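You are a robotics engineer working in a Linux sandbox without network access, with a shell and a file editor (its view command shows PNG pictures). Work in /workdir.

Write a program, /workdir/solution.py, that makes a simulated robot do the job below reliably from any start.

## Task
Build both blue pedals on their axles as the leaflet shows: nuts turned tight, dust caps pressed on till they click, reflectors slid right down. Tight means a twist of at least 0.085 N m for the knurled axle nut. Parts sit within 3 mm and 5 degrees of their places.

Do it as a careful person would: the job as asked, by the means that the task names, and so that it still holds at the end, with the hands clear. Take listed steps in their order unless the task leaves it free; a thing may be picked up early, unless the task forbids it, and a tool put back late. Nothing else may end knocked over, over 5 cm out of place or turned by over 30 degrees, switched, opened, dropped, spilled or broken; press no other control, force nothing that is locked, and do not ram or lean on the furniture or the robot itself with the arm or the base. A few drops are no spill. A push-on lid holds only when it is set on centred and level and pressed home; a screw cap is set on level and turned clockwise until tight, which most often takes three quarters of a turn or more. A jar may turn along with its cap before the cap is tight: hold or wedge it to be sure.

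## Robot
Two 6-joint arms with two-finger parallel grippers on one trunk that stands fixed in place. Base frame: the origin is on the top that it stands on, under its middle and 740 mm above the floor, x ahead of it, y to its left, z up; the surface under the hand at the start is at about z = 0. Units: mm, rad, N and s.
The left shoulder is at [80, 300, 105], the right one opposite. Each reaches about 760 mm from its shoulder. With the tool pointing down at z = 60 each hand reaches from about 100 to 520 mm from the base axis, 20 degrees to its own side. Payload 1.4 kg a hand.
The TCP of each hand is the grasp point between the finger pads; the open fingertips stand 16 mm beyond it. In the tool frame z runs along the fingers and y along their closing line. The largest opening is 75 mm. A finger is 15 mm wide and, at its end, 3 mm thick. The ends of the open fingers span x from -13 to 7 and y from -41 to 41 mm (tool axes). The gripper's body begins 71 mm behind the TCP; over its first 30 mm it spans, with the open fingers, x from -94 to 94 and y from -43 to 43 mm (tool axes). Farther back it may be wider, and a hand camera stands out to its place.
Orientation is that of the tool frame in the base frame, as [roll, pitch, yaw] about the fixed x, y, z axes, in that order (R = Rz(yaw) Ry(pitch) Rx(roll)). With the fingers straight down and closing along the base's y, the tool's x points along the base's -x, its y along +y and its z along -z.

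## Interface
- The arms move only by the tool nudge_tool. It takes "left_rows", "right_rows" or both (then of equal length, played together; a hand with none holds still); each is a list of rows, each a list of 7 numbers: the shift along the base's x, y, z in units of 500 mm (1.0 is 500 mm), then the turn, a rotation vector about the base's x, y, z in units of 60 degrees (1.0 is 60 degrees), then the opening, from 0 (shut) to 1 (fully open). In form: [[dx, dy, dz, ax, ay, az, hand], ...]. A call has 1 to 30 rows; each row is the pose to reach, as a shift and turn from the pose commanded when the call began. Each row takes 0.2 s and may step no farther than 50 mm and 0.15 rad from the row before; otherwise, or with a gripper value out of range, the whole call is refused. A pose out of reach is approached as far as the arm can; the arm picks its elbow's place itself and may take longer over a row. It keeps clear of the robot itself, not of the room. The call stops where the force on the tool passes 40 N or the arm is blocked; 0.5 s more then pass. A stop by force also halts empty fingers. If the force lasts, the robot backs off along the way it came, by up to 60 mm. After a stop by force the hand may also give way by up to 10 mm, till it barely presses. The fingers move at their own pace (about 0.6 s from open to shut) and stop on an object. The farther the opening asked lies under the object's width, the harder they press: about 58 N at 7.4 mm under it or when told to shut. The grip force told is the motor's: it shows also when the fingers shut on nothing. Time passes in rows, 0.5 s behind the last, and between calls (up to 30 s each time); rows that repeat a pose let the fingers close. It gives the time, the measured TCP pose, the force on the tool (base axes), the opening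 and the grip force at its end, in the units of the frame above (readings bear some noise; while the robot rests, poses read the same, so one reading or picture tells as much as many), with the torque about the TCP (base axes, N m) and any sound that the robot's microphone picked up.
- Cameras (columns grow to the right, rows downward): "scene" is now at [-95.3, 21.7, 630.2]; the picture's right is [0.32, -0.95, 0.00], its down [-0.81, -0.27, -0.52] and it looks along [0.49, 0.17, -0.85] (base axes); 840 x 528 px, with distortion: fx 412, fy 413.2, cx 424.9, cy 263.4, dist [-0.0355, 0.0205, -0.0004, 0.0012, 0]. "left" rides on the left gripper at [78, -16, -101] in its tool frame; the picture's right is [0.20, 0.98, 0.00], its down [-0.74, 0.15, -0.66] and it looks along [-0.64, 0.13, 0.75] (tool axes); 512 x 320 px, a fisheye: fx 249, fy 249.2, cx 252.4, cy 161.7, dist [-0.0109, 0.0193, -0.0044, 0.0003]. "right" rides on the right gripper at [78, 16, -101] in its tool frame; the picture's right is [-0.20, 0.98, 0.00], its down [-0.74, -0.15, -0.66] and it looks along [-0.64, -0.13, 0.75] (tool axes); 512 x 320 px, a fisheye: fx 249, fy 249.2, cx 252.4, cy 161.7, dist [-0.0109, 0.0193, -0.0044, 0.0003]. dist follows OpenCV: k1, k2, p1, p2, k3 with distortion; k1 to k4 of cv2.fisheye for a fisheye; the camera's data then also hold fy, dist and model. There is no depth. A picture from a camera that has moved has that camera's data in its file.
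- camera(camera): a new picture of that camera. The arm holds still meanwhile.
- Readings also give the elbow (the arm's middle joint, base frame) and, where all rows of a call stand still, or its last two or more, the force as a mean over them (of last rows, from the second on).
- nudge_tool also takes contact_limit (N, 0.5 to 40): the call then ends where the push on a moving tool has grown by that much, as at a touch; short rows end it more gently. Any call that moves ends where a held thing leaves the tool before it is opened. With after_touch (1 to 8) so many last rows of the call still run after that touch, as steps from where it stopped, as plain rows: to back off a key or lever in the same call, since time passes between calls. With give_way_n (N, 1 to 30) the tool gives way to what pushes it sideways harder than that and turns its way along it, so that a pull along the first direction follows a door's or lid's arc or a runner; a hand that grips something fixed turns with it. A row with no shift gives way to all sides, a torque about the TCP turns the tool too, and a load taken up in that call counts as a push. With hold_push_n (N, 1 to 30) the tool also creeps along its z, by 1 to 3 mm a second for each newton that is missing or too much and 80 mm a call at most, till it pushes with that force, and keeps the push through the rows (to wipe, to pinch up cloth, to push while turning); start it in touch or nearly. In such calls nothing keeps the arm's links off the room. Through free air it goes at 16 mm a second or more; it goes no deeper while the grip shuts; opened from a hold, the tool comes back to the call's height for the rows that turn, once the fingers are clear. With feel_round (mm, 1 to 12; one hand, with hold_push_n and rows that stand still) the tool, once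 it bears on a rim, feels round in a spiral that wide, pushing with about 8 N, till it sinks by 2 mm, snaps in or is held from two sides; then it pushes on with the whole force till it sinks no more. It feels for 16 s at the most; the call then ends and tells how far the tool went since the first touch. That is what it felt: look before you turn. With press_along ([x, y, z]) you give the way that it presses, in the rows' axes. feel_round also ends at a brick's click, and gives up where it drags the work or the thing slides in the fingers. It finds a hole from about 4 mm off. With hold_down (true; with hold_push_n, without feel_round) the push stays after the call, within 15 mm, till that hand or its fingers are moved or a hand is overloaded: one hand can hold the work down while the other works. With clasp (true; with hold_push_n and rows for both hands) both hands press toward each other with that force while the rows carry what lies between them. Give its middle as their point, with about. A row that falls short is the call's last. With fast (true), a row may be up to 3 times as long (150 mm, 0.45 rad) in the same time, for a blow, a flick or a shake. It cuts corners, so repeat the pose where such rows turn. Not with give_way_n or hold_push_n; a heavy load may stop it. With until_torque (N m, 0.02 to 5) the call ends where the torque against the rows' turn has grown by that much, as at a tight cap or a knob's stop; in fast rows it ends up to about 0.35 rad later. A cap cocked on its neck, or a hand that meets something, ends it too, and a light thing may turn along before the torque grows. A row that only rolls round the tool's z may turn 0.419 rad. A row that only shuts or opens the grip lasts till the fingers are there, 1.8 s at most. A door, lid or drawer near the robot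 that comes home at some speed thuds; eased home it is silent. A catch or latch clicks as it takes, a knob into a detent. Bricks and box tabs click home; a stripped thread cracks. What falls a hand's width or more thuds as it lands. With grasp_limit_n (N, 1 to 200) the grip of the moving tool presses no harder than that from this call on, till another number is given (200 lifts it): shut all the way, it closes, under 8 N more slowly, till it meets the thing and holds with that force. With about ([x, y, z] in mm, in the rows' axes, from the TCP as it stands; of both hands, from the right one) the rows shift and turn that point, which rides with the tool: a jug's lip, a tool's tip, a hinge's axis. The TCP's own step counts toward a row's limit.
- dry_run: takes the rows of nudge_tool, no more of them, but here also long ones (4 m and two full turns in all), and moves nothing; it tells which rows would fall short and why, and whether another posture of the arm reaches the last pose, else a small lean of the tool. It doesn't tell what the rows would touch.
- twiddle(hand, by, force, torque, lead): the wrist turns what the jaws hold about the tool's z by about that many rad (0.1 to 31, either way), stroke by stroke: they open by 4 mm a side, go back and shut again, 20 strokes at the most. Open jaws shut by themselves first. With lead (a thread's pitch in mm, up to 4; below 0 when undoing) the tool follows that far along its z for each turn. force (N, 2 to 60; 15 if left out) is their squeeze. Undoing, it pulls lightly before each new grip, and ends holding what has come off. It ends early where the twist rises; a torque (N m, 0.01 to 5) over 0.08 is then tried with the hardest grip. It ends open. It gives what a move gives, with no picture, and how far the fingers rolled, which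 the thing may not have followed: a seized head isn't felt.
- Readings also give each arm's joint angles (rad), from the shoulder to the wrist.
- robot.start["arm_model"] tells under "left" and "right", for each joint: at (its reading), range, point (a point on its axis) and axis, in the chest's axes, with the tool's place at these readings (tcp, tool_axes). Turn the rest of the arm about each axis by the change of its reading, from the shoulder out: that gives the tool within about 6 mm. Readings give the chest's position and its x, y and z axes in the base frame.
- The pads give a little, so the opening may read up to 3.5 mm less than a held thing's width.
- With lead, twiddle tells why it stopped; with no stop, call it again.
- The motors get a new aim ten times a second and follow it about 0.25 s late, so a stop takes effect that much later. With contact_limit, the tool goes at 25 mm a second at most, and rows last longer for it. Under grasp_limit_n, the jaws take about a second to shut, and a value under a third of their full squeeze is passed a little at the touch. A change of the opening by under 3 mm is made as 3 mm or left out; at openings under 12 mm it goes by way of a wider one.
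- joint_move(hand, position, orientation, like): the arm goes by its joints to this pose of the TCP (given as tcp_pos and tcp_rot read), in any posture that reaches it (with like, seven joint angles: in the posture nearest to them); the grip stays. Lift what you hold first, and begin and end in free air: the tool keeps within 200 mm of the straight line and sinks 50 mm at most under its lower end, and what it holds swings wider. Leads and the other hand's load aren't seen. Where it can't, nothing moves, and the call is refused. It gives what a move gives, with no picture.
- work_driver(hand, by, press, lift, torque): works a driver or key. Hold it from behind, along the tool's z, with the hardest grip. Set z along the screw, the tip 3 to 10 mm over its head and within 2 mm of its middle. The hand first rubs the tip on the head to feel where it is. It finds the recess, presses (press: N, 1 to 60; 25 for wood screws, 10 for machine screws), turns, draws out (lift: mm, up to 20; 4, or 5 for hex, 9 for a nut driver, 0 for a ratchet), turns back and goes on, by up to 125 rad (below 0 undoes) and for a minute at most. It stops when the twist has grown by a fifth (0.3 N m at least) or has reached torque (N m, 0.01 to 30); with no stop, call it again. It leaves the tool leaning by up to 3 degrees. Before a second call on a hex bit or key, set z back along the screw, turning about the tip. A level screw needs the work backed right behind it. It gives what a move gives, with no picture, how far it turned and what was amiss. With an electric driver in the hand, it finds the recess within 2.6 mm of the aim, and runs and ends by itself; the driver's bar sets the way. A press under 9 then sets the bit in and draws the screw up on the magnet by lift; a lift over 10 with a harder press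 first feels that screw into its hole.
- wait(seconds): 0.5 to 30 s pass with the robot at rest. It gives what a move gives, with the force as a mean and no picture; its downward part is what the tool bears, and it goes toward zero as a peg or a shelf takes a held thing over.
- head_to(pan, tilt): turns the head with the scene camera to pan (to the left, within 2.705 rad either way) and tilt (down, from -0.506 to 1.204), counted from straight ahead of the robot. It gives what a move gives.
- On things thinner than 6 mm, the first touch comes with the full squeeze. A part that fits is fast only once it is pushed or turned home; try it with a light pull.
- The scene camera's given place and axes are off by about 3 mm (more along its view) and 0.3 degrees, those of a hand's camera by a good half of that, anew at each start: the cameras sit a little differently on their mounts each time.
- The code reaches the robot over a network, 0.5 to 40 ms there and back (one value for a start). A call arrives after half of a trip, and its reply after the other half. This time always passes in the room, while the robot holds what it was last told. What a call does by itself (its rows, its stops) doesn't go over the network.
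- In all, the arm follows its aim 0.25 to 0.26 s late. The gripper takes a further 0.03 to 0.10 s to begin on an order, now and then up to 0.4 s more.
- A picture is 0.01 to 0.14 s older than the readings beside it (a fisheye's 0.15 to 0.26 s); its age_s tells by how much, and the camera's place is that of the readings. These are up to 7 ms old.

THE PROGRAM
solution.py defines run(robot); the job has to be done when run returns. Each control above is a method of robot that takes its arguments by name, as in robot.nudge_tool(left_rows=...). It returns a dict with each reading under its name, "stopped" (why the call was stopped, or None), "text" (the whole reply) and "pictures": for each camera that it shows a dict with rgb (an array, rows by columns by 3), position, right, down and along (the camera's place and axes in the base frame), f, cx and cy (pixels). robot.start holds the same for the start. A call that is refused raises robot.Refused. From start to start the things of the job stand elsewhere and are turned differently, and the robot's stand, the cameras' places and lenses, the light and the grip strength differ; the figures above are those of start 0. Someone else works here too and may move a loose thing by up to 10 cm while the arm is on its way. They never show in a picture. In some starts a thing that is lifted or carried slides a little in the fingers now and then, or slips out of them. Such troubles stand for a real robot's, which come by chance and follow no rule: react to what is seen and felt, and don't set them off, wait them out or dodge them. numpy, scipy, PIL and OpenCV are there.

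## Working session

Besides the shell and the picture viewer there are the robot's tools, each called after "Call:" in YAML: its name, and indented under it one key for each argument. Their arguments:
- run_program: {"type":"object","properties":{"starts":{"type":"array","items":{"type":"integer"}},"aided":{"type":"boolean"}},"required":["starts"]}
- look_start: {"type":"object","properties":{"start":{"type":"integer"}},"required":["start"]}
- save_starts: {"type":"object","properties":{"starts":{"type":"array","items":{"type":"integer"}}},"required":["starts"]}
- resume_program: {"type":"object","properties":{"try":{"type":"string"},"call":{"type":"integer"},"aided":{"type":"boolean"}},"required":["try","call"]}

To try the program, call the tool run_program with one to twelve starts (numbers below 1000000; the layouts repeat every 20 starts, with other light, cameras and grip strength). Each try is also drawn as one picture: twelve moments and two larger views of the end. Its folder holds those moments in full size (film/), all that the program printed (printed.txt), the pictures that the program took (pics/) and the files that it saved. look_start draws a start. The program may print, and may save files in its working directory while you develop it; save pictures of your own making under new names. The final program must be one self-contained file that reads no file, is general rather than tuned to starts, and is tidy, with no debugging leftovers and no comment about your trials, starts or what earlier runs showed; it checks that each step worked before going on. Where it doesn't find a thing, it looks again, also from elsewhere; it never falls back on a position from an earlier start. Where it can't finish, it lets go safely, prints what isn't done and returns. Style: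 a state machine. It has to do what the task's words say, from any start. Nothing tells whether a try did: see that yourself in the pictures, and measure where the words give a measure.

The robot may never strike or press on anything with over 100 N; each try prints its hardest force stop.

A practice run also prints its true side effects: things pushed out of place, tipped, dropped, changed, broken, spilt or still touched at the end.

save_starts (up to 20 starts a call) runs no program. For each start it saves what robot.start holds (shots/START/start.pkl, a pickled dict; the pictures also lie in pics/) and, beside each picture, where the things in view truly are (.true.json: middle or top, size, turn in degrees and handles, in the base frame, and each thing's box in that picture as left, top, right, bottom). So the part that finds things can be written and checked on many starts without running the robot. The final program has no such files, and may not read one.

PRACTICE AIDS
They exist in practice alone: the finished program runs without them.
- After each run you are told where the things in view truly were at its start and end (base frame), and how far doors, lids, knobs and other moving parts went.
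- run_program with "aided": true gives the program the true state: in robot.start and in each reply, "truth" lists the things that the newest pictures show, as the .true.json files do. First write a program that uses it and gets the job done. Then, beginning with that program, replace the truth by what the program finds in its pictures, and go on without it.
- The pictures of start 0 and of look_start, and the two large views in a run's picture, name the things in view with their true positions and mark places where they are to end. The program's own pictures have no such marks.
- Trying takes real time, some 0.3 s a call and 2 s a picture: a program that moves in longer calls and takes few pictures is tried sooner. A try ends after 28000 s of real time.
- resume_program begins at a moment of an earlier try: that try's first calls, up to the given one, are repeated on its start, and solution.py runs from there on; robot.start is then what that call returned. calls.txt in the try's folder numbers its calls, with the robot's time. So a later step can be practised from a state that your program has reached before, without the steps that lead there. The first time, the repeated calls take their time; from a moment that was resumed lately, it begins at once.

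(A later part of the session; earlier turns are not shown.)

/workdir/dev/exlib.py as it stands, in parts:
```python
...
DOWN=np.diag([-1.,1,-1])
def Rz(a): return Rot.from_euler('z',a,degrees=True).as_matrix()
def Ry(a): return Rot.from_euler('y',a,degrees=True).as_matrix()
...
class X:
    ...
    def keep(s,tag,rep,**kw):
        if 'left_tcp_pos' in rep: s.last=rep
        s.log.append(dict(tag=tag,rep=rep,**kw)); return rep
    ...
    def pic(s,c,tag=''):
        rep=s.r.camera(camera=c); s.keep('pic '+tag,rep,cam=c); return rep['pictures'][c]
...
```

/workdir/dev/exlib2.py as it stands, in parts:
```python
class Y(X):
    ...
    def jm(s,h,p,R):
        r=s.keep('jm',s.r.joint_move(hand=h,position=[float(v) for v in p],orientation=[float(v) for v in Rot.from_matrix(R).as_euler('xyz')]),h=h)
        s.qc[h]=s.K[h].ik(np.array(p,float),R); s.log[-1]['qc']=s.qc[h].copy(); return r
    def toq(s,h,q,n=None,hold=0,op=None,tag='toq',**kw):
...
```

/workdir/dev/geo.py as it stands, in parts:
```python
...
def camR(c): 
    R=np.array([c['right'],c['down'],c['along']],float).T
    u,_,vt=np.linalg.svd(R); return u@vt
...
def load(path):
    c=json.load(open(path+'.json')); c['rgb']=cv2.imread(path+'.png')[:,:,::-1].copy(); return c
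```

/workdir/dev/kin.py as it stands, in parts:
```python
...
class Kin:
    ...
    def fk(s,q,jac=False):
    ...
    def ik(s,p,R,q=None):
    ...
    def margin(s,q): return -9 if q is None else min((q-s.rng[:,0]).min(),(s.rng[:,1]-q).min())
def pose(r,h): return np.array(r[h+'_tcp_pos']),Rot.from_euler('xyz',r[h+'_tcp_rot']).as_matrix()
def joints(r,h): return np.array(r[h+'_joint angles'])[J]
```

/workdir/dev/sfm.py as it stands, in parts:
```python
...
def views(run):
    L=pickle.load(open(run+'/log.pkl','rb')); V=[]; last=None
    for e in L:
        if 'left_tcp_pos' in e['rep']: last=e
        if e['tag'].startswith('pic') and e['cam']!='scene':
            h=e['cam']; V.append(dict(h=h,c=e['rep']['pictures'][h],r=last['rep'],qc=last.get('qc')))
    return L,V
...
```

```bash
cd /workdir; cat > dev/an1.py <<'EOF'
from sfm import *
from scipy.optimize import least_squares
np.set_printoptions(precision=1, suppress=True, linewidth=220)
run=sys.argv[1]
L,V=views(run); R,p,X,cnt,good=pickle.load(open(run+'/ba.pkl','rb'))
K={h:Kin(L[0]['rep'],h) for h in('left','right')}
hist={'left':[], 'right':[]}; i=0
for e in L:
    if 'left_tcp_pos' in e['rep']:
        for h in hist: hist[h].append(joints(e['rep'],h))
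    if e['tag'].startswith('pic') and e['cam']!='scene':
        v=V[i]; h=v['h']; v['dq']=hist[h][-1]-hist[h][-2]; tp,tR=pose(v['r'],h)
        v['q']=K[h].ik(tp,tR,joints(v['r'],h)); v['Rc']=tR.T@camR(v['c']); v['pc']=tR.T@(np.array(v['c']['position'])-tp); i+=1
for h in hist:
    print(h,np.mean([v['pc'] for v in V if v['h']==h],0),np.std([v['pc'] for v in V if v['h']==h],0))
def qerr(x):
    G=Rot.from_rotvec(x[:3]).as_matrix(); out=[]
    for i,v in enumerate(V):
        m=x[7:13] if v['h']=='left' else x[13:19]
        Rw=G@R[i]; pw=G@(p[i]-[330,0,0])*(1+x[6])+[330,0,0]+x[3:6]
        Rt=Rw@(Rot.from_rotvec(m[:3]).as_matrix()@v['Rc']).T; pt=pw-Rt@(v['pc']+m[3:])
        out.append(K[v['h']].ik(pt,Rt,v['q'])-v['q'])
    return np.array(out)
def resid(x,show=False):
    E=qerr(x); out=[]
    for h in hist:
        I=[i for i,v in enumerate(V) if v['h']==h]
        for j in range(6):
            dq=np.array([V[i]['dq'][j] for i in I]); ok=np.abs(dq)>0.08
            A=np.c_[np.ones(len(I)),np.sign(dq)]; c=np.linalg.lstsq(A[ok],E[I,j][ok],rcond=None)[0]; r=(A@c-E[I,j])*ok
            if show: print(h,j,c*1000,'rms',1000*np.sqrt(np.sum(r**2)/ok.sum()))
            out.append(r*1000/3)
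    return np.r_[np.concatenate(out),x[:3]/.03,x[3:6]/10,x[7:10]/.003,x[10:13]/1.7,x[13:16]/.003,x[16:19]/1.7]
s=least_squares(resid,np.zeros(19),x_scale=[.01]*3+[1]*3+[.01]+([.01]*3+[1]*3)*2,loss='soft_l1',diff_step=None,jac='3-point',max_nfev=10)
print(np.degrees(s.x[:3]),s.x[3:6],s.x[6]*100,s.x[7:]); resid(s.x,True); E=qerr(s.x)
for i,v in enumerate(V):
    if i%2==0 or i<20: print(v['h'],'dq',(v['dq']*1000).round(),'fric',((v['q']-v['qc'])*1000).round(),'err',E[i]*1000)
pickle.dump((s.x,E,[v['q'] for v in V],[v['dq'] for v in V]),open(run+'/an1.pkl','wb'))
EOF
time python3 dev/an1.py runs/005_start0
```

```text
left [  77.7  -16.6 -102.3] [0.2 0.5 0.2]
right [ 78.3  15.5 -99.7] [0.3 0.5 0.2]
[0.1 0.9 1.5] [-17.    6.5  -4.9] 1.0714386289178521 [ 0.  -0.  -0.  -0.1  2.   3.8 -0.   0.  -0.  -2.8  1.1 -1. ]
left 0 [-25.9 -13.4] rms 7.781865245675601
left 1 [  6.1 -16.8] rms 11.515212281101613
left 2 [ 17.7 -16.5] rms 10.475846720927525
left 3 [ 44.2 -12.3] rms 5.994338785488045
left 4 [-22.3 -20.6] rms 5.062488410324088
left 5 [ -5.  -48.8] rms 17.89896025936257
right 0 [ -3.3 -12.6] rms 4.120239776504835
right 1 [ 14.3 -11.3] rms 5.827804761559666
right 2 [10.4 -8.7] rms 6.183657700700649
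right 3 [ 20.6 -16.8] rms 4.993848513753331
right 4 [-37.1 -14. ] rms 3.966512540047421
right 5 [-57.  -34.4] rms 9.977516789353094
left dq [  30.  148. -150.   66.   11.   59.] fric [ -9. -21.  25. -35. -19. -20.] err [-35.4 -16.1  46.8  27.3 -30.4 -25.5]
left dq [  17.  -33.  -41.   30. -171. -475.] fric [ -7.  28.  20. -23.  26.  34.] err [-29.1  13.3  27.4  41.1   0.9  45. ]
left dq [ 178. -431.  384.  133.  190.  559.] fric [ -9.  10. -11. -23. -23. -37.] err [-40.7  37.1 -11.9  30.3 -50.8 -74.4]
left dq [    7.    17.    77.   -27.  -401. -1210.] fric [ -8. -17. -13.  22.  20.  33.] err [-29.   -5.2  22.   51.3   2.6  47.1]
left dq [  54.  335. -321.  -71.  440. 1290.] fric [ -9. -20.  23.  21. -23. -35.] err [-26.   -4.9  33.4  48.  -45.1 -61.5]
left dq [ -85.  191. -291.   35.   50.  108.] fric [  7. -26.  33. -34. -16. -20.] err [-14.    2.5  24.1  28.8 -29.1 -11.2]
left dq [-218. -151.  171.   47.  135.  365.] fric [  7.  30. -18. -20. -18. -18.] err [-22.1   7.4  18.9  37.2 -31.6 -21.2]
left dq [ 145. -270.  391.    3. -299. -986.] fric [ -6.  22. -17.  17.  22.  32.] err [-38.4  14.4   6.1  46.   -4.8  47.9]
left dq [  12.  148. -278.   49.  140.  721.] fric [ -9. -19.  23. -28. -19. -37.] err [-28.3  -8.2  33.   39.7 -38.8 -65.1]
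left dq [ -19.  131.  -87.  -45.  -37. -269.] fric [ 11. -24.  28.  21.  20.  32.] err [-13.2   0.5  17.2  65.1  -8.9  47.6]
left dq [ 249.   53. -107.   12.   -5.   -2.] fric [ -6. -22.  21. -23.   3. -17.] err [-47.6  -5.   37.7  33.9 -22.2  -7.5]
left dq [-321.  -35.  122.  -77.  -66. -258.] fric [  3.  26. -15.  27.  21.  24.] err [ 7.7 21.7 11.7 60.7 -9.  38.4]
left dq [ -66. -409.  407.    2.   20.  148.] fric [  5.  18. -20.  19. -20. -28.] err [-14.1  37.4 -12.6  48.8 -31.9 -36.6]
left dq [  296.   131.   -91.    91.  -343. -1312.] fric [ -9. -18.  23. -23.  18.  24.] err [-30.1  -4.5  28.7  40.1  -9.   19. ]
left dq [-387.  -24.    4.   17.  338. 1396.] fric [ 10.  24.  13. -19. -18. -32.] err [-16.4   8.6  13.7  44.4 -36.2 -58.1]
left dq [ 140.  232. -213.  -61.   93.  311.] fric [ -7. -16.  19.  24. -21. -31.] err [-47.8 -20.8  35.1  63.2 -42.7 -56.4]
left dq [  -16.  -183.   171.   -89.  -316. -1077.] fric [ 10.  26. -20.  28.  21.  34.] err [-19.   12.   10.2  51.3   2.1  53. ]
left dq [ 209. -166.   58.  119.  302.  958.] fric [ -7.  19. -14. -25. -25. -39.] err [-39.5   8.9  14.9  36.1 -48.9 -79.2]
left dq [  60.  481. -398.    2.  -35. -105.] fric [ -9. -20.  29. -23.  14.  20.] err [-28.7 -27.4  42.7  43.4 -11.9  14. ]
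left dq [-74.   0. -14. -14.  80. 265.] fric [  9. -22.  21.  19. -18. -27.] err [-10.8   7.   18.8  56.7 -43.7 -48.2]
left dq [  25. -480.  480.  -63.   80.   49.] fric [ -4.  16. -20.  40. -16. -12.] err [-34.3  45.  -14.9  52.4 -41.7 -13.2]
left dq [   2.  229. -281.    1.   -7.  212.] fric [ -1. -20.  23. -10.   9. -33.] err [-28.1 -25.1  53.4  47.4 -17.  -68.6]
left dq [ -73. -131.    4.  -63. -116. -603.] fric [ 7. 19. -8. 26. 20. 33.] err [-10.   11.4  16.6  56.3  -4.4  59.3]
left dq [-433. -391.  381.  -61. -173. -484.] fric [ 11.  14. -17.  33.  24.  34.] err [ 1.4 32.1 -6.9 54.6  0.4 45. ]
left dq [ 361.  212. -173.  105. -136. -923.] fric [-10. -18.  24. -25.  17.  28.] err [-36.7  -9.5  32.7  36.4  -9.6  42.5]
left dq [ -40.   39.  -34.  -93. -111. -290.] fric [ 11. -24.  27.  23.  28.  31.] err [-17.5   4.8  13.9  66.2   6.   51.3]
left dq [ 163.  442. -405.   -4.  502. 1693.] fric [ -8. -22.  25.  -7. -20. -35.] err [-32.5  -7.2  29.2  41.6 -50.2 -74.5]
left dq [-192. -344.  540. -122.  233.  668.] fric [  8.  24. -22.  34. -22. -32.] err [-12.5  19.2   1.1  52.2 -43.9 -51.3]
right dq [ 524.  210. -302.   64. -121. -511.] fric [ -3. -19.  18. -23.  18.  24.] err [-17.7   6.   20.1  10.9 -29.3 -39.6]
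right dq [-172.  133. -116. -115.   -2.   14.] fric [  2. -15.  21.  27.  17. -14.] err [ 14.1  -0.6  22.7  39.7 -32.8 -63.5]
right dq [ 415.  436. -468.  140.   59.  354.] fric [ -5. -17.  22. -32. -21. -24.] err [-19.5  -8.8  33.8   5.1 -37.6 -85.4]
right dq [-358. -204.  359.   25.  -89. -466.] fric [  1.  27. -15. -22.  21.  29.] err [ 12.5  30.   -2.9  17.9 -31.7 -28.4]
right dq [ -51.  302. -194. -263.   91.  430.] fric [  2. -17.  21.  33. -24. -31.] err [  6.   -4.4  22.2  41.6 -48.9 -96.7]
right dq [   2.  147.  -81.   19.  -31. -217.] fric [  4. -19.  28. -23.  22.  29.] err [ -3.4   4.2  14.7  20.5 -35.2 -39.7]
right dq [ 359.  166. -230.   26.  225.  592.] fric [ -1. -19.  21. -26. -26. -37.] err [ -18.     7.3   16.8   16.   -57.9 -104.3]
right dq [183. -40.  -5.   0.  38. 239.] fric [ -5.  26.  10.  20. -24. -32.] err [ -15.9   11.2   16.4   19.2  -50.8 -103.4]
right dq [  21.  229. -257. -147.   82.  517.] fric [ -6. -25.  31.  24. -19. -29.] err [ -5.8   5.8  18.5  35.1 -47.6 -97.8]
right dq [ 302.  241. -295.   75. -174. -518.] fric [ -6. -25.  29. -29.  18.  26.] err [-14.9   5.   21.8  11.6 -25.7 -34.1]
right dq [ -4. -44.  21.  -2.  95. 327.] fric [ -1.  26. -18.  26. -22. -28.] err [ -4.3  13.6  13.5  23.1 -47.7 -92.8]
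right dq [ -205.    50.  -105.   -11.  -438. -1262.] fric [  7. -23.  25.  -3.  25.  36.] err [  1.2   9.4  13.9  21.1 -22.3 -15.2]
right dq [ 400.  388. -409.  -23.  195.  499.] fric [ -1. -19.  15.  26. -24. -28.] err [-17.    5.5  15.9  25.2 -48.  -88.8]
right dq [  10. -102.  270.  -28.  309.  934.] fric [ -5.  23. -17.  25. -24. -32.] err [ -2.3  18.6   5.1  20.1 -53.1 -97.5]
right dq [-256.  108. -103.    5.  534. 1725.] fric [  6. -27.  29. -18. -21. -28.] err [  6.9  16.3   9.   19.4 -47.7 -85.5]
right dq [ -85.  159.  -52.  -61.  -73. -309.] fric [ 12. -17.  29.  19.  26.  41.] err [  6.7  -2.   16.6  29.1 -29.9 -18.3]
right dq [  -49.     0.     2.    -6.  -372. -1129.] fric [  4.  -5.  -8. -18.  22.  36.] err [  1.6   9.   13.4  22.3 -17.2 -19.5]
right dq [ 269.  538. -597.  -12.   54.   50.] fric [ -1. -15.  14. -10. -19. -11.] err [-13.2   2.4  15.7  26.4 -38.9 -62.6]
real	0m15.431s
user	0m15.343s
sys	0m0.109s
```

```bash
cd /workdir; cat > dev/plot.py <<'EOF'
import numpy as np, cv2
COL=[(200,60,0),(0,0,220),(0,150,0),(160,0,160),(0,150,200),(90,90,90)]
def panel(series,title='',W=400,H=300,lines=False):
    im=np.full((H,W,3),255,np.uint8)
    xs=np.concatenate([np.asarray(s[0],float) for s in series]); ys=np.concatenate([np.asarray(s[1],float) for s in series])
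    x0,x1,y0,y1=np.nanmin(xs),np.nanmax(xs),np.nanmin(ys),np.nanmax(ys); x1+=1e-9;y1+=1e-9
    f=lambda x,y:(int(40+(x-x0)/(x1-x0)*(W-50)),int(H-20-(y-y0)/(y1-y0)*(H-40)))
    for a,b,ax in((x0,x1,0),(y0,y1,1)):
        st=10**np.floor(np.log10((b-a)/3)); st*=5 if (b-a)/st>15 else 2 if (b-a)/st>7 else 1
        for t in np.arange(np.ceil(a/st)*st,b,st):
            p,q=(f(t,y0),f(t,y1)) if ax==0 else (f(x0,t),f(x1,t)); cv2.line(im,p,q,(225,225,225),1)
            cv2.putText(im,f'{t:.3g}' if abs(t)>1e-9 else '0',(p[0]-8,H-5) if ax==0 else (2,p[1]+4),0,0.35,(0,0,0),1,cv2.LINE_AA)
    for k,s in enumerate(series):
        P=[f(x,y) for x,y in zip(s[0],s[1]) if np.isfinite(x+y)]
        for p in P: cv2.circle(im,p,2,COL[k%6],-1,cv2.LINE_AA)
        if lines: cv2.polylines(im,[np.array(P)],False,COL[k%6],1,cv2.LINE_AA)
    cv2.putText(im,title,(45,13),0,0.45,(0,0,0),1,cv2.LINE_AA); return im
def grid(ims,out,cols=3):
    ims=list(ims)
    while len(ims)%cols: ims.append(np.full_like(ims[0],255))
    cv2.imwrite(out,np.vstack([np.hstack(ims[i:i+cols]) for i in range(0,len(ims),cols)]))
EOF
cd /workdir; python3 -c "
import sys; sys.path.insert(0,'dev')
from sfm import *
from plot import *
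run='runs/005_start0'
L,V=views(run); x,E,Q,DQ=pickle.load(open(run+'/an1.pkl','rb'))
Q=np.array(Q);DQ=np.array(DQ);F=Q-np.array([v['qc'] for v in V]); l=np.array([v['h']=='left' for v in V])
ims=[]
for X,n in ((F*1000,'fric'),(DQ*1000,'dq'),(Q,'q')):
  for j in range(6):
    ims.append(panel([(X[m,j],E[m,j]*1000) for m in (l,~l)],f'j{j+1} err vs {n}',W=320,H=280))
grid(ims,'v/a.png',6)
"
```

```text
(no output)
```

View /workdir/v/a.png

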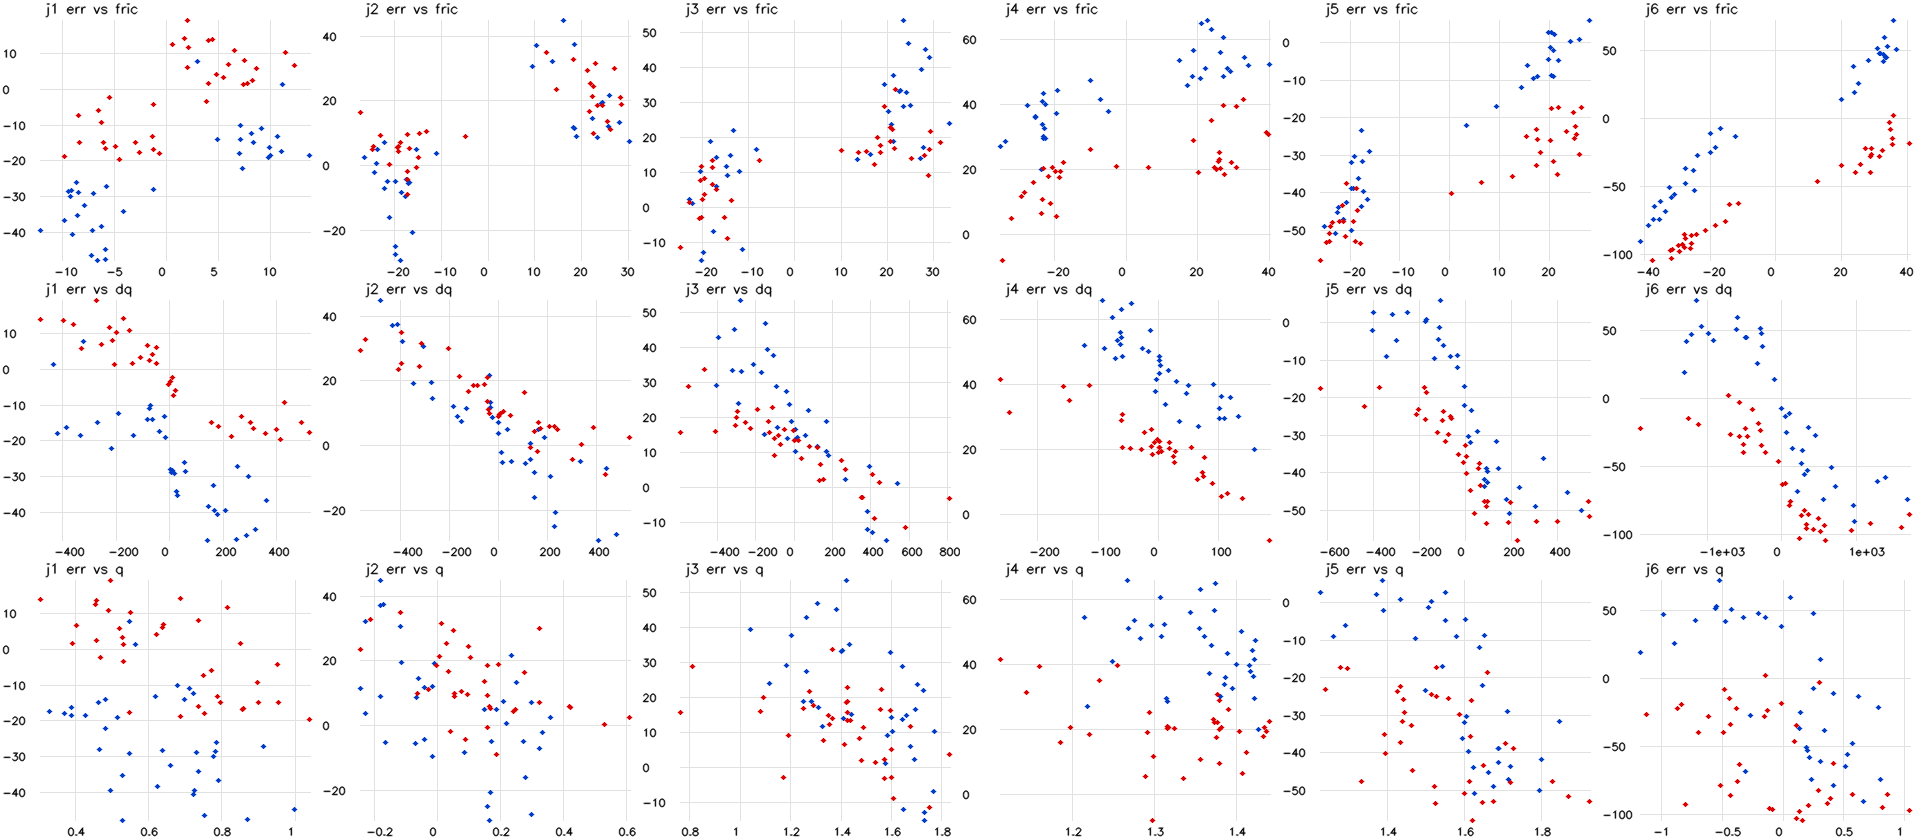

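```bash
cd /workdir; cat > dev/e3.py <<'EOF'
def main(robot,x):
    rng=np.random.default_rng(1)
    def lean(t,yaw): return Rz(yaw)@Ry(-t)@DOWN
    x.jm('left',(400,290,170),lean(15,0)); x.jm('right',(400,-290,170),lean(15,0))
    x.keep('head',robot.head_to(pan=0.0,tilt=0.95)); x.pic('scene')
    for h,sg in(('left',1),('right',-1)):
        k=x.K[h]; n=0
        while n<22:
            p=np.array([rng.uniform(200,420),rng.uniform(-60,260) if sg>0 else rng.uniform(-230,100),rng.uniform(165,220)])
            az=np.degrees(np.arctan2(p[1]-300*sg,p[0]-60))
            R=lean(rng.uniform(0,35),az+rng.uniform(-80,80)); q=k.ik(p,R)
            if k.margin(q)<0.1: continue
            q1=x.qc[h]
            if min(k.fk(q1+(q-q1)*t)[0][2] for t in np.linspace(0,1,8))<163: continue
            x.toq(h,q,tag='cal',hold=4); x.pic(h,'cal'); n+=1
            if n%3==0:
                for i in range(3):
                    x.toq(h,q+rng.uniform(-1,1,6)*np.array([.025,.035,.035,.06,.06,.06]),tag='cal',hold=4,n=2); x.pic(h,'cal')
        x.toq(h,k.ik(np.array([300,330*sg,200.]),lean(15,0)))
    x.pic('scene')
EOF
cat dev/exlib.py dev/kin.py dev/exlib2.py dev/e3.py > solution.py
```

```text
(no output)
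```

Call:
run_program:
  starts: [0,7]
  aided: true

```text
start 0: the program ran to its end; ended at 223 s after 179 calls; force stops 0; side effects: none; picture: runs/006_start0/film.png
truly, at the start (base frame, mm): large red bearing middle [256.0, 127.0, 17.0], turned -90.0 degrees; pedal body middle [165.0, 217.0, 39.0], turned 153.0 degrees; small green bearing middle [256.0, 182.0, 17.0], turned -90.0 degrees; pedal reflector middle [255.0, 71.0, 37.0], turned -90.0 degrees; pedal reflector middle [255.0, 35.0, 37.0], turned -90.0 degrees; large red bearing middle [254.0, -93.0, 17.0], turned -90.0 degrees; pedal body middle [258.0, -205.0, 39.0], turned 177.0 degrees; small green bearing middle [253.0, -148.0, 17.0], turned -90.0 degrees; pedal reflector middle [255.0, -1.0, 37.0], turned -90.0 degrees; pedal reflector middle [254.0, -37.0, 37.0], turned -90.0 degrees; knurled axle nut middle [448.0, 201.0, 6.0], turned 96.0 degrees; pedal dust cap middle [286.0, 262.0, 11.0], turned 53.0 degrees; knurled axle nut middle [427.0, -150.0, 6.0], turned 131.0 degrees; pedal dust cap middle [476.0, -131.0, 11.0], turned 128.0 degrees; arbor spacer middle [425.0, -300.0, 6.0], turned -90.0 degrees; arbor spacer middle [315.0, -400.0, 77.0], turned -90.0 degrees
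truly, at the end (base frame, mm): large red bearing middle [256.0, 127.0, 17.0], turned -90.0 degrees; pedal body middle [165.0, 217.0, 39.0], turned 153.0 degrees; small green bearing middle [256.0, 182.0, 17.0], turned -90.0 degrees; pedal reflector middle [255.0, 71.0, 37.0], turned -90.0 degrees; pedal reflector middle [255.0, 35.0, 37.0], turned -90.0 degrees; large red bearing middle [254.0, -93.0, 17.0], turned -90.0 degrees; pedal body middle [258.0, -205.0, 39.0], turned 177.0 degrees; small green bearing middle [253.0, -148.0, 17.0], turned -90.0 degrees; pedal reflector middle [255.0, -1.0, 37.0], turned -90.0 degrees; pedal reflector middle [254.0, -37.0, 37.0], turned -90.0 degrees; knurled axle nut middle [448.0, 201.0, 6.0], turned 96.0 degrees; pedal dust cap middle [286.0, 262.0, 11.0], turned 53.0 degrees; knurled axle nut middle [427.0, -150.0, 6.0], turned 131.0 degrees; pedal dust cap middle [476.0, -131.0, 11.0], turned 128.0 degrees; arbor spacer middle [315.0, -400.0, 77.0], turned -90.0 degrees; steel wire wheel middle [315.0, -400.0, 65.0], turned -90.0 degrees

start 7: the program ran to its end; ended at 219 s after 179 calls; force stops 0; side effects: none; picture: runs/006_start7/film.png
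truly, at the start (base frame, mm): large red bearing middle [260.0, 165.0, 17.0], turned -92.0 degrees; pedal body middle [297.0, 309.0, 39.0], turned 172.0 degrees; small green bearing middle [263.0, 220.0, 17.0], turned -92.0 degrees; pedal reflector middle [258.0, 109.0, 37.0], turned -92.0 degrees; pedal reflector middle [256.0, 73.0, 37.0], turned -92.0 degrees; large red bearing middle [251.0, -55.0, 17.0], turned -92.0 degrees; pedal body middle [126.0, -37.0, 39.0], turned 31.0 degrees; small green bearing middle [248.0, -110.0, 17.0], turned -92.0 degrees; pedal reflector middle [255.0, 37.0, 37.0], turned -92.0 degrees; pedal reflector middle [253.0, 1.0, 37.0], turned -92.0 degrees; knurled axle nut middle [418.0, 235.0, 6.0], turned -111.0 degrees; pedal dust cap middle [432.0, 278.0, 11.0], turned 13.0 degrees; knurled axle nut middle [390.0, -173.0, 6.0], turned -178.0 degrees; pedal dust cap middle [346.0, -248.0, 11.0], turned -48.0 degrees; arbor spacer middle [425.0, -300.0, 6.0], turned -90.0 degrees; arbor spacer middle [315.0, -400.0, 77.0], turned -90.0 degrees
truly, at the end (base frame, mm): large red bearing middle [260.0, 165.0, 17.0], turned -92.0 degrees; pedal body middle [297.0, 309.0, 39.0], turned 172.0 degrees; small green bearing middle [263.0, 220.0, 17.0], turned -92.0 degrees; pedal reflector middle [258.0, 109.0, 37.0], turned -92.0 degrees; pedal reflector middle [256.0, 73.0, 37.0], turned -92.0 degrees; large red bearing middle [251.0, -55.0, 17.0], turned -92.0 degrees; pedal body middle [126.0, -37.0, 39.0], turned 31.0 degrees; small green bearing middle [248.0, -110.0, 17.0], turned -92.0 degrees; pedal reflector middle [255.0, 37.0, 37.0], turned -92.0 degrees; pedal reflector middle [253.0, 1.0, 37.0], turned -92.0 degrees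; knurled axle nut middle [418.0, 235.0, 6.0], turned -111.0 degrees; pedal dust cap middle [432.0, 278.0, 11.0], turned 13.0 degrees; knurled axle nut middle [390.0, -173.0, 6.0], turned -178.0 degrees; pedal dust cap middle [346.0, -248.0, 11.0], turned -48.0 degrees; arbor spacer middle [315.0, -400.0, 77.0], turned -90.0 degrees; steel wire wheel middle [315.0, -400.0, 65.0], turned -90.0 degrees
```

```bash
cd /workdir; ls runs; export OMP_NUM_THREADS=1 OPENBLAS_NUM_THREADS=1; for r in runs/006_start0 runs/007_start7; do (python3 dev/sfm.py $r; python3 dev/ba.py $r | head -9; python3 dev/an1.py $r | head -16) > $r/an.txt 2>&1 & done; wait; cat runs/00[67]*/an.txt
```

```text
002_start2
003_start0
004_start0
005_start0
006_start0
006_start7
393674 5655 41246 [295 341 547 539 556 553 325 153 420 378 411 416 342 351 481 531 465 493 422 305 304 291 292 292 360 311 427 437 421 431 243 332 384 413 400 387 374 412 548 508 561 539 421 578 382 662 674 662 695
 477 378 536 551 551 574 467 417 773 757 750 704 269 230 701 626 640 624 366 512 500 530 518 538 448 367 687 684 709 693 574 456 567 559 542 551 355]
0 3.6488838129921657 0.10238568588469185
1 0.5565913479363888 0.7535276147990108
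9 0.31807536063664965 0.8836978131212724
19 0.26470854385144105 0.8900741890122679
29 0.2520457194048168 0.8872375503079086
39 0.2505581308717787 0.8879164040149348
49 0.24953156247029284 0.8883528099694515
59 0.2487004502602948 0.8890559084517287
plane [358.78 -10.56   4.17] [-2.27 -0.22 57.25] 382 896
Exception ignored on flushing sys.stdout:
BrokenPipeError: [Errno 32] Broken pipe
Traceback (most recent call last):
  File "/workdir/dev/an1.py", line 34, in <module>
    s=least_squares(resid,np.zeros(19),x_scale=[.01]*3+[1]*3+[.01]+([.01]*3+[1]*3)*2,loss='soft_l1',diff_step=None,jac='3-point',max_nfev=10)
  File "/workdir/dev/an1.py", line 25, in resid
    E=qerr(x); out=[]
  File "/workdir/dev/an1.py", line 22, in qerr
    out.append(K[v['h']].ik(pt,Rt,v['q'])-v['q'])
               ~~~~~~~~~~~~~~~~~~~~~~~~~~^~~~~~~
TypeError: unsupported operand type(s) for -: 'NoneType' and 'float'
left [  77.7  -16.6 -102.3] [0.2 0.2 0.1]
right [ 78.3  15.5 -99.7] [0.2 0.2 0.2]bash: runs/007_start7/an.txt: No such file or directory
```

```bash
cd /workdir; export OMP_NUM_THREADS=1 OPENBLAS_NUM_THREADS=1; (python3 dev/sfm.py runs/006_start7; python3 dev/ba.py runs/006_start7) > runs/006_start7/an.txt 2>&1 &
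cd /workdir; python3 dev/ba.py runs/006_start0 > runs/006_start0/an.txt; tail -n 87 runs/006_start0/an.txt | awk 'NR%2==1'; wait
```

```text
plane [358.78 -10.56   4.17] [-2.27 -0.22 57.25] 382 896
left 280 [ 0.48  0.1   1.51  1.11  1.29 -0.55] rot [ 0.45  2.84 -0.97] tool [ 2.49  1.7  -0.27] tcp [10.31  3.16 -7.35]
left 445 [0.95 0.3  1.19 1.18 1.69 0.31] rot [ 2.41  2.19 -1.14] tool [-0.14  3.22  1.22] tcp [ 11.21   8.87 -11.83]
left 449 [0.95 0.31 1.19 1.22 1.75 0.28] rot [ 2.12  2.44 -1.23] tool [0.32 3.17 1.34] tcp [ 10.15   8.3  -11.04]
left 131 [0.19 0.19 1.42 1.4  1.85 1.09] rot [-0.71  2.63 -1.  ] tool [-1.28  2.15  1.47] tcp [11.    1.05 -4.28]
left 338 [0.73 0.03 1.63 1.36 1.98 1.21] rot [ 1.22  2.62 -0.46] tool [-1.94  1.67  1.42] tcp [10.11  9.27 -5.75]
left 347 [ 0.73 -0.01  1.65  1.32  1.95  1.22] rot [ 1.39  2.7  -0.72] tool [-2.06  1.69  1.63] tcp [ 9.59  9.68 -6.65]
left 291 [ 0.27 -0.32  1.83  1.22  1.35 -0.45] rot [-0.22  2.75 -1.14] tool [2.36 1.84 0.09] tcp [ 9.59  1.63 -5.42]
left 460 [0.8  0.12 1.39 1.35 1.62 0.2 ] rot [ 1.53  2.5  -0.69] tool [0.31 2.94 0.6 ] tcp [10.05  8.76 -7.12]
left 413 [0.79 0.13 1.38 1.36 1.67 0.27] rot [ 1.37  2.48 -0.68] tool [0.22 2.81 0.71] tcp [10.27  8.68 -6.62]
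left 258 [ 0.64 -0.24  1.81  1.37  1.42 -0.71] rot [ 1.01  2.65 -0.48] tool [ 2.44  1.52 -0.08] tcp [10.78  7.73 -6.04]
left 258 [ 0.69  0.14  1.46  1.21  1.11 -0.87] rot [ 1.55  2.81 -0.69] tool [ 2.84  1.33 -0.98] tcp [ 9.35  5.34 -7.39]
left 249 [ 0.68  0.14  1.46  1.15  1.1  -0.82] rot [ 1.53  2.82 -1.3 ] tool [ 3.09  1.45 -0.55] tcp [ 7.81  3.02 -8.43]
left 267 [ 0.49 -0.17  1.81  1.23  1.49 -0.34] rot [ 0.42  2.61 -0.98] tool [1.87 2.05 0.5 ] tcp [ 9.91  4.89 -5.23]
left 379 [ 0.91  0.39  1.15  1.3   1.48 -0.32] rot [ 2.03  2.37 -0.68] tool [1.73 2.67 0.17] tcp [10.78  8.67 -9.32]
left 359 [ 0.91  0.39  1.12  1.27  1.48 -0.29] rot [ 2.12  2.53 -1.11] tool [1.93 2.85 0.49] tcp [ 8.66  6.59 -9.97]
left 267 [0.97 0.   1.65 1.1  1.75 0.41] rot [ 2.15  2.35 -1.11] tool [-0.18  3.11  1.29] tcp [11.05 10.92 -9.54]
left 333 [ 1.08  0.17  1.27  1.3   1.36 -0.49] rot [ 2.71  1.96 -1.14] tool [2.36 2.63 0.19] tcp [  8.56   8.73 -11.38]
left 316 [ 1.1   0.17  1.25  1.3   1.38 -0.42] rot [ 2.63  2.03 -1.47] tool [2.45 2.65 0.44] tcp [  8.3    8.73 -11.16]
left 345 [ 0.71 -0.08  1.68  0.98  1.5  -0.1 ] rot [ 1.54  2.6  -1.47] tool [1.53 2.89 0.76] tcp [  9.66   5.08 -10.36]
left 431 [ 0.88 -0.03  1.47  1.28  1.71  0.19] rot [ 1.78  2.6  -1.44] tool [0.81 3.07 1.37] tcp [ 8.67  7.53 -9.23]
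left 452 [ 0.88 -0.02  1.48  1.27  1.64  0.26] rot [ 1.81  2.35 -1.28] tool [0.36 3.02 1.09] tcp [ 9.81  8.65 -8.29]
right 532 [0.86 0.12 1.51 1.16 1.85 0.63] rot [-2.06  2.42  2.22] tool [ 0.48  2.73 -2.71] tcp [ 5.71 -5.48 -4.18]
right 625 [ 0.92 -0.1   1.67  1.2   1.69  0.32] rot [-1.88  1.69  2.61] tool [-0.4   2.48 -2.62] tcp [ 3.65 -2.79 -3.15]
right 625 [ 0.93 -0.13  1.7   1.2   1.74  0.36] rot [-1.97  1.79  2.19] tool [-0.17  2.5  -2.38] tcp [ 4.78 -4.54 -2.68]
right 440 [0.46 0.08 1.51 1.22 1.68 0.28] rot [-0.38  2.11  2.17] tool [-0.71  2.14 -2.07] tcp [ 2.96 -3.45 -0.74]
right 482 [ 0.86  0.17  1.43  1.34  1.53 -0.1 ] rot [-0.88  2.09  2.34] tool [-1.68  1.94 -2.01] tcp [ 4.42 -3.13 -1.69]
right 484 [ 0.85  0.15  1.43  1.29  1.55 -0.13] rot [-1.19  1.73  1.9 ] tool [-1.25  1.93 -1.65] tcp [ 6.17 -5.43 -1.67]
right 418 [ 1.07  0.34  1.17  1.39  1.55 -0.13] rot [-1.72  1.51  1.93] tool [-1.25  2.13 -1.7 ] tcp [ 8.77 -4.69 -2.56]
right 730 [0.84 0.46 0.94 1.33 1.86 0.62] rot [-2.18  2.25  2.37] tool [ 0.47  2.61 -2.9 ] tcp [ 7.39 -5.12 -3.96]
right 708 [0.84 0.48 0.94 1.37 1.87 0.59] rot [-2.2  2.4  2.2] tool [ 0.53  2.68 -2.83] tcp [ 6.87 -5.32 -3.92]
right 248 [ 0.77  0.79  0.51  1.39  1.35 -0.46] rot [-1.07  0.94  2.28] tool [-1.62  1.26 -1.73] tcp [ 8.85 -6.49 -4.2 ]
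right 648 [0.8  0.55 0.93 1.26 1.87 0.56] rot [-2.21  2.36  1.97] tool [ 0.59  2.67 -2.62] tcp [ 9.23 -8.05 -4.46]
right 607 [0.79 0.55 0.91 1.22 1.81 0.54] rot [-2.26  2.02  2.43] tool [ 0.42  2.54 -2.9 ] tcp [ 8.24 -5.98 -4.87]
right 316 [0.98 0.55 0.96 1.22 1.61 0.05] rot [-2.33  1.46  2.07] tool [-0.6   2.72 -2.03] tcp [11.46 -7.01 -6.18]
right 466 [ 0.47  0.16  1.4   1.32  1.09 -1.07] rot [0.72 0.68 1.79] tool [-1.5  -0.76 -1.18] tcp [ 3.91 -3.07  0.4 ]
right 475 [ 0.47  0.16  1.41  1.31  1.03 -1.06] rot [0.84 0.53 1.89] tool [-1.49 -0.83 -1.3 ] tcp [ 3.81 -2.9   1.07]
right 412 [ 0.7   0.28  1.23  1.39  1.28 -0.89] rot [0.13 1.31 1.92] tool [-1.92 -0.21 -1.31] tcp [ 5.72 -4.76 -0.57]
right 645 [0.58 0.49 0.96 1.33 1.68 0.34] rot [-0.7   2.24  2.47] tool [-0.71  2.39 -2.33] tcp [ 5.49 -4.94 -1.59]
right 663 [0.56 0.49 0.95 1.38 1.68 0.38] rot [-0.8   2.25  2.08] tool [-0.28  2.39 -2.06] tcp [ 6.72 -7.02 -1.74]
right 521 [0.85 0.1  1.44 1.25 1.66 0.19] rot [-1.75  1.75  2.03] tool [-0.41  2.42 -2.05] tcp [ 6.06 -5.24 -2.9 ]
right 524 [ 0.67 -0.64  2.1   1.25  1.86  0.55] rot [-1.41  2.31  2.22] tool [ 0.03  2.38 -2.57] tcp [ 0.21 -0.95 -2.93]
right 505 [ 0.66 -0.67  2.1   1.26  1.9   0.55] rot [-1.51  2.27  2.53] tool [-0.13  2.27 -2.95] tcp [-0.05 -0.13 -3.59]
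right 296 [1.08 0.18 1.35 1.17 1.73 0.29] rot [-2.79  1.18  2.14] tool [ 0.12  2.73 -2.51] tcp [ 8.55 -5.54 -4.83]
```

```bash
cd /workdir; export OMP_NUM_THREADS=1 OPENBLAS_NUM_THREADS=1; cat > dev/an2.py <<'EOF'
from sfm import *
from plot import *
from scipy.optimize import least_squares
np.set_printoptions(precision=1, suppress=True, linewidth=220)
def rodrN(a,t):
    K=np.array([[0,-a[2],a[1]],[a[2],0,-a[0]],[-a[1],a[0],0]]); return np.eye(3)+np.sin(t)[:,None,None]*K+(1-np.cos(t))[:,None,None]*(K@K)
def fkN(s,q):
    n=len(q); R=np.tile(np.eye(3),(n,1,1)); t=np.zeros((n,3)); A=[];P=[]
    for i in range(6):
        A.append(R@s.ax[i]); P.append(R@s.pt[i]+t); Ri=rodrN(s.ax[i],q[:,i]-s.at[i]); t=t+np.einsum('nij,nj->ni',R,s.pt[i]-Ri@s.pt[i]); R=R@Ri
    return R@s.tcp+t,R@s.R,np.stack(A,1),np.stack(P,1)
def grav(s,q):
    p,R,A,P=fkN(s,q); c=[(1,1.3,(P[:,1]+P[:,2])/2),(2,1.0,(P[:,2]+P[:,3])/2),(3,.45,(P[:,3]+P[:,4])/2),(4,.4,P[:,5]),(5,.7,p+R@np.array([-25,0,-105.]))]
    g=np.zeros((len(q),6))
    for l,m,x in c:
        for j in range(l+1): g[:,j]+=np.einsum('ni,ni->n',A[:,j],np.cross((x-P[:,j])/1000,[0,0,-9.81*m]))
    return g
if __name__=='__main__':
  ims=[]
  for run in sys.argv[1:]:
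    L,V=views(run); R,p,X,cnt,good=pickle.load(open(run+'/ba.pkl','rb')); D={}
    for h in('left','right'):
        k=Kin(L[0]['rep'],h); I=[i for i,v in enumerate(V) if v['h']==h and cnt[i]>200]
        P=[pose(V[i]['r'],h) for i in I]; q=np.array([k.ik(*P[n],joints(V[i]['r'],h)) for n,i in enumerate(I)])
        Rc=Rot.from_matrix([P[n][1].T@camR(V[i]['c']) for n,i in enumerate(I)]).mean().as_matrix(); pc=np.mean([P[n][1].T@(V[i]['c']['position']-P[n][0]) for n,i in enumerate(I)],0)
        D[h]=dict(k=k,I=I,q=q,f=q-np.array([V[i]['qc'] for i in I]),g=grav(k,q),Rc=Rc,pc=pc)
    def pred(x,h):
        d=D[h]; m=x[7:31] if h=='left' else x[31:55]
        q=d['q']+m[0:6]*1e-3+d['g']*m[6:12]*1e-3+d['f']*m[12:18]; tp,tR,A,P=fkN(d['k'],q)
        G=Rot.from_rotvec(x[:3]*1e-3).as_matrix(); Rw=G@R[d['I']]; pw=((p[d['I']]-[330,0,0])*(1+x[6]*1e-3))@G.T+[330,0,0]+x[3:6]
        Rt=Rw@(Rot.from_rotvec(m[18:21]*1e-3).as_matrix()@d['Rc']).T; pt=pw-Rt@(d['pc']+m[21:24])
        er=Rot.from_matrix(Rt@tR.transpose(0,2,1)).as_rotvec(); ep=pt-tp
        Jm=np.concatenate([np.cross(A,tp[:,None]-P),A],2).transpose(0,2,1)
        return ep,er,np.linalg.solve(Jm,np.c_[ep,er][...,None])[...,0]
    pri=np.r_[[50]*3,[20]*3,30,np.tile(np.r_[[60]*6,[10]*6,[.5]*6,[3]*3,[1.7]*3],2)]
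    def res(x): return np.concatenate([np.r_[pred(x,h)[0].ravel()/0.6,pred(x,h)[1].ravel()/0.003] for h in D]+[x/pri])
    s=least_squares(res,np.zeros(55),x_scale=pri,loss='soft_l1'); x=s.x; print(run,'gauge',x[:7])
    for h,m in(('left',x[7:31]),('right',x[31:])):
        ep,er,eq=pred(x,h); print(h,'off',m[:6],'flex',m[6:12],'play%',100*m[12:18],'mount',m[18:]); print('   rms',ep.std(0).round(2).tolist(),np.degrees(er.std(0)).round(2).tolist(),eq.std(0)*1000,'g',D[h]['g'].mean(0))
        D[h]['e']=(eq+D[h]['f']*m[12:18])*1000; D[h]['eq']=eq*1000
    for j in range(6): ims.append(panel([(d['f'][:,j]*1000,d['e'][:,j]) for d in D.values()],f'j{j+1} err vs fric',W=320,H=250))
    for j in range(6): ims.append(panel([(d['q'][:,j],d['eq'][:,j]) for d in D.values()],f'j{j+1} res vs q',W=320,H=250))
    G=Rot.from_rotvec(x[:3]*1e-3).as_matrix(); f=lambda P:((P-[330,0,0])*(1+x[6]*1e-3))@G.T+[330,0,0]+x[3:6]
    pickle.dump((G@R,f(p),f(X),cnt,good),open(run+'/ba2.pkl','wb'))
  grid(ims,'v/a.png',6)
EOF
python3 dev/an2.py runs/006_start0 runs/006_start7
```

```text
runs/006_start0 gauge [ -0.7  20.8  22.9 -19.2   1.    0.3  -7.6]
left off [-12.   11.6 -19.9  59.  -28.7   0.6] flex [ 0.   1.   1.6  3.8  5.4 -0.2] play% [43.6  6.6  3.1  5.4 14.7 10. ] mount [ 0.6 -1.3 -0.4 -0.1  1.4  5.3]
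   rms [0.29, 0.28, 0.43] [0.08, 0.09, 0.08] [1.6 1.7 3.4 2.5 2.2 1.8] g [ 0.   6.   5.4  0.5  0.  -0. ]
right off [ -9.8   7.8 -15.2  42.4 -40.3 -61.3] flex [ 0.   0.9  2.1  2.1  0.3 -0. ] play% [47.8  6.5  2.1  4.6 13.1 10.1] mount [-1.9 -0.3 -0.7 -1.6  2.6 -0.8]
   rms [0.44, 0.35, 0.25] [0.05, 0.06, 0.08] [1.7 1.7 2.8 2.2 1.2 1.6] g [ 0.   6.7  5.3  0.5 -0.   0. ]
runs/006_start7 gauge [-0.6 22.7  1.2 -6.3  5.6 -2.2 -5.4]
left off [-18.7   9.4 -17.   22.3 -17.8 -16.6] flex [ 0.   0.8  2.5  3.6  6.9 -0.1] play% [42.3  5.6  4.6  5.2 13.5  8.9] mount [ 0.7  1.7 -0.2 -0.2  0.6  0.6]
   rms [0.45, 0.45, 0.4] [0.06, 0.05, 0.09] [2.1 1.6 3.2 2.4 1.3 1.4] g [ 0.   6.1  5.4  0.5  0.  -0. ]
right off [ 13.4   8.5 -12.8  -9.3  -1.6   9.8] flex [0.  0.9 1.6 0.6 0.6 0.3] play% [42.3  4.3  2.6  4.7 15.2 12.7] mount [ 3.3  0.9 -0.2  0.5  0.8 -4.3]
   rms [0.46, 0.37, 0.25] [0.07, 0.06, 0.1] [1.8 1.5 2.7 2.2 1.6 1.6] g [ 0.   6.7  5.3  0.5 -0.   0. ]
```

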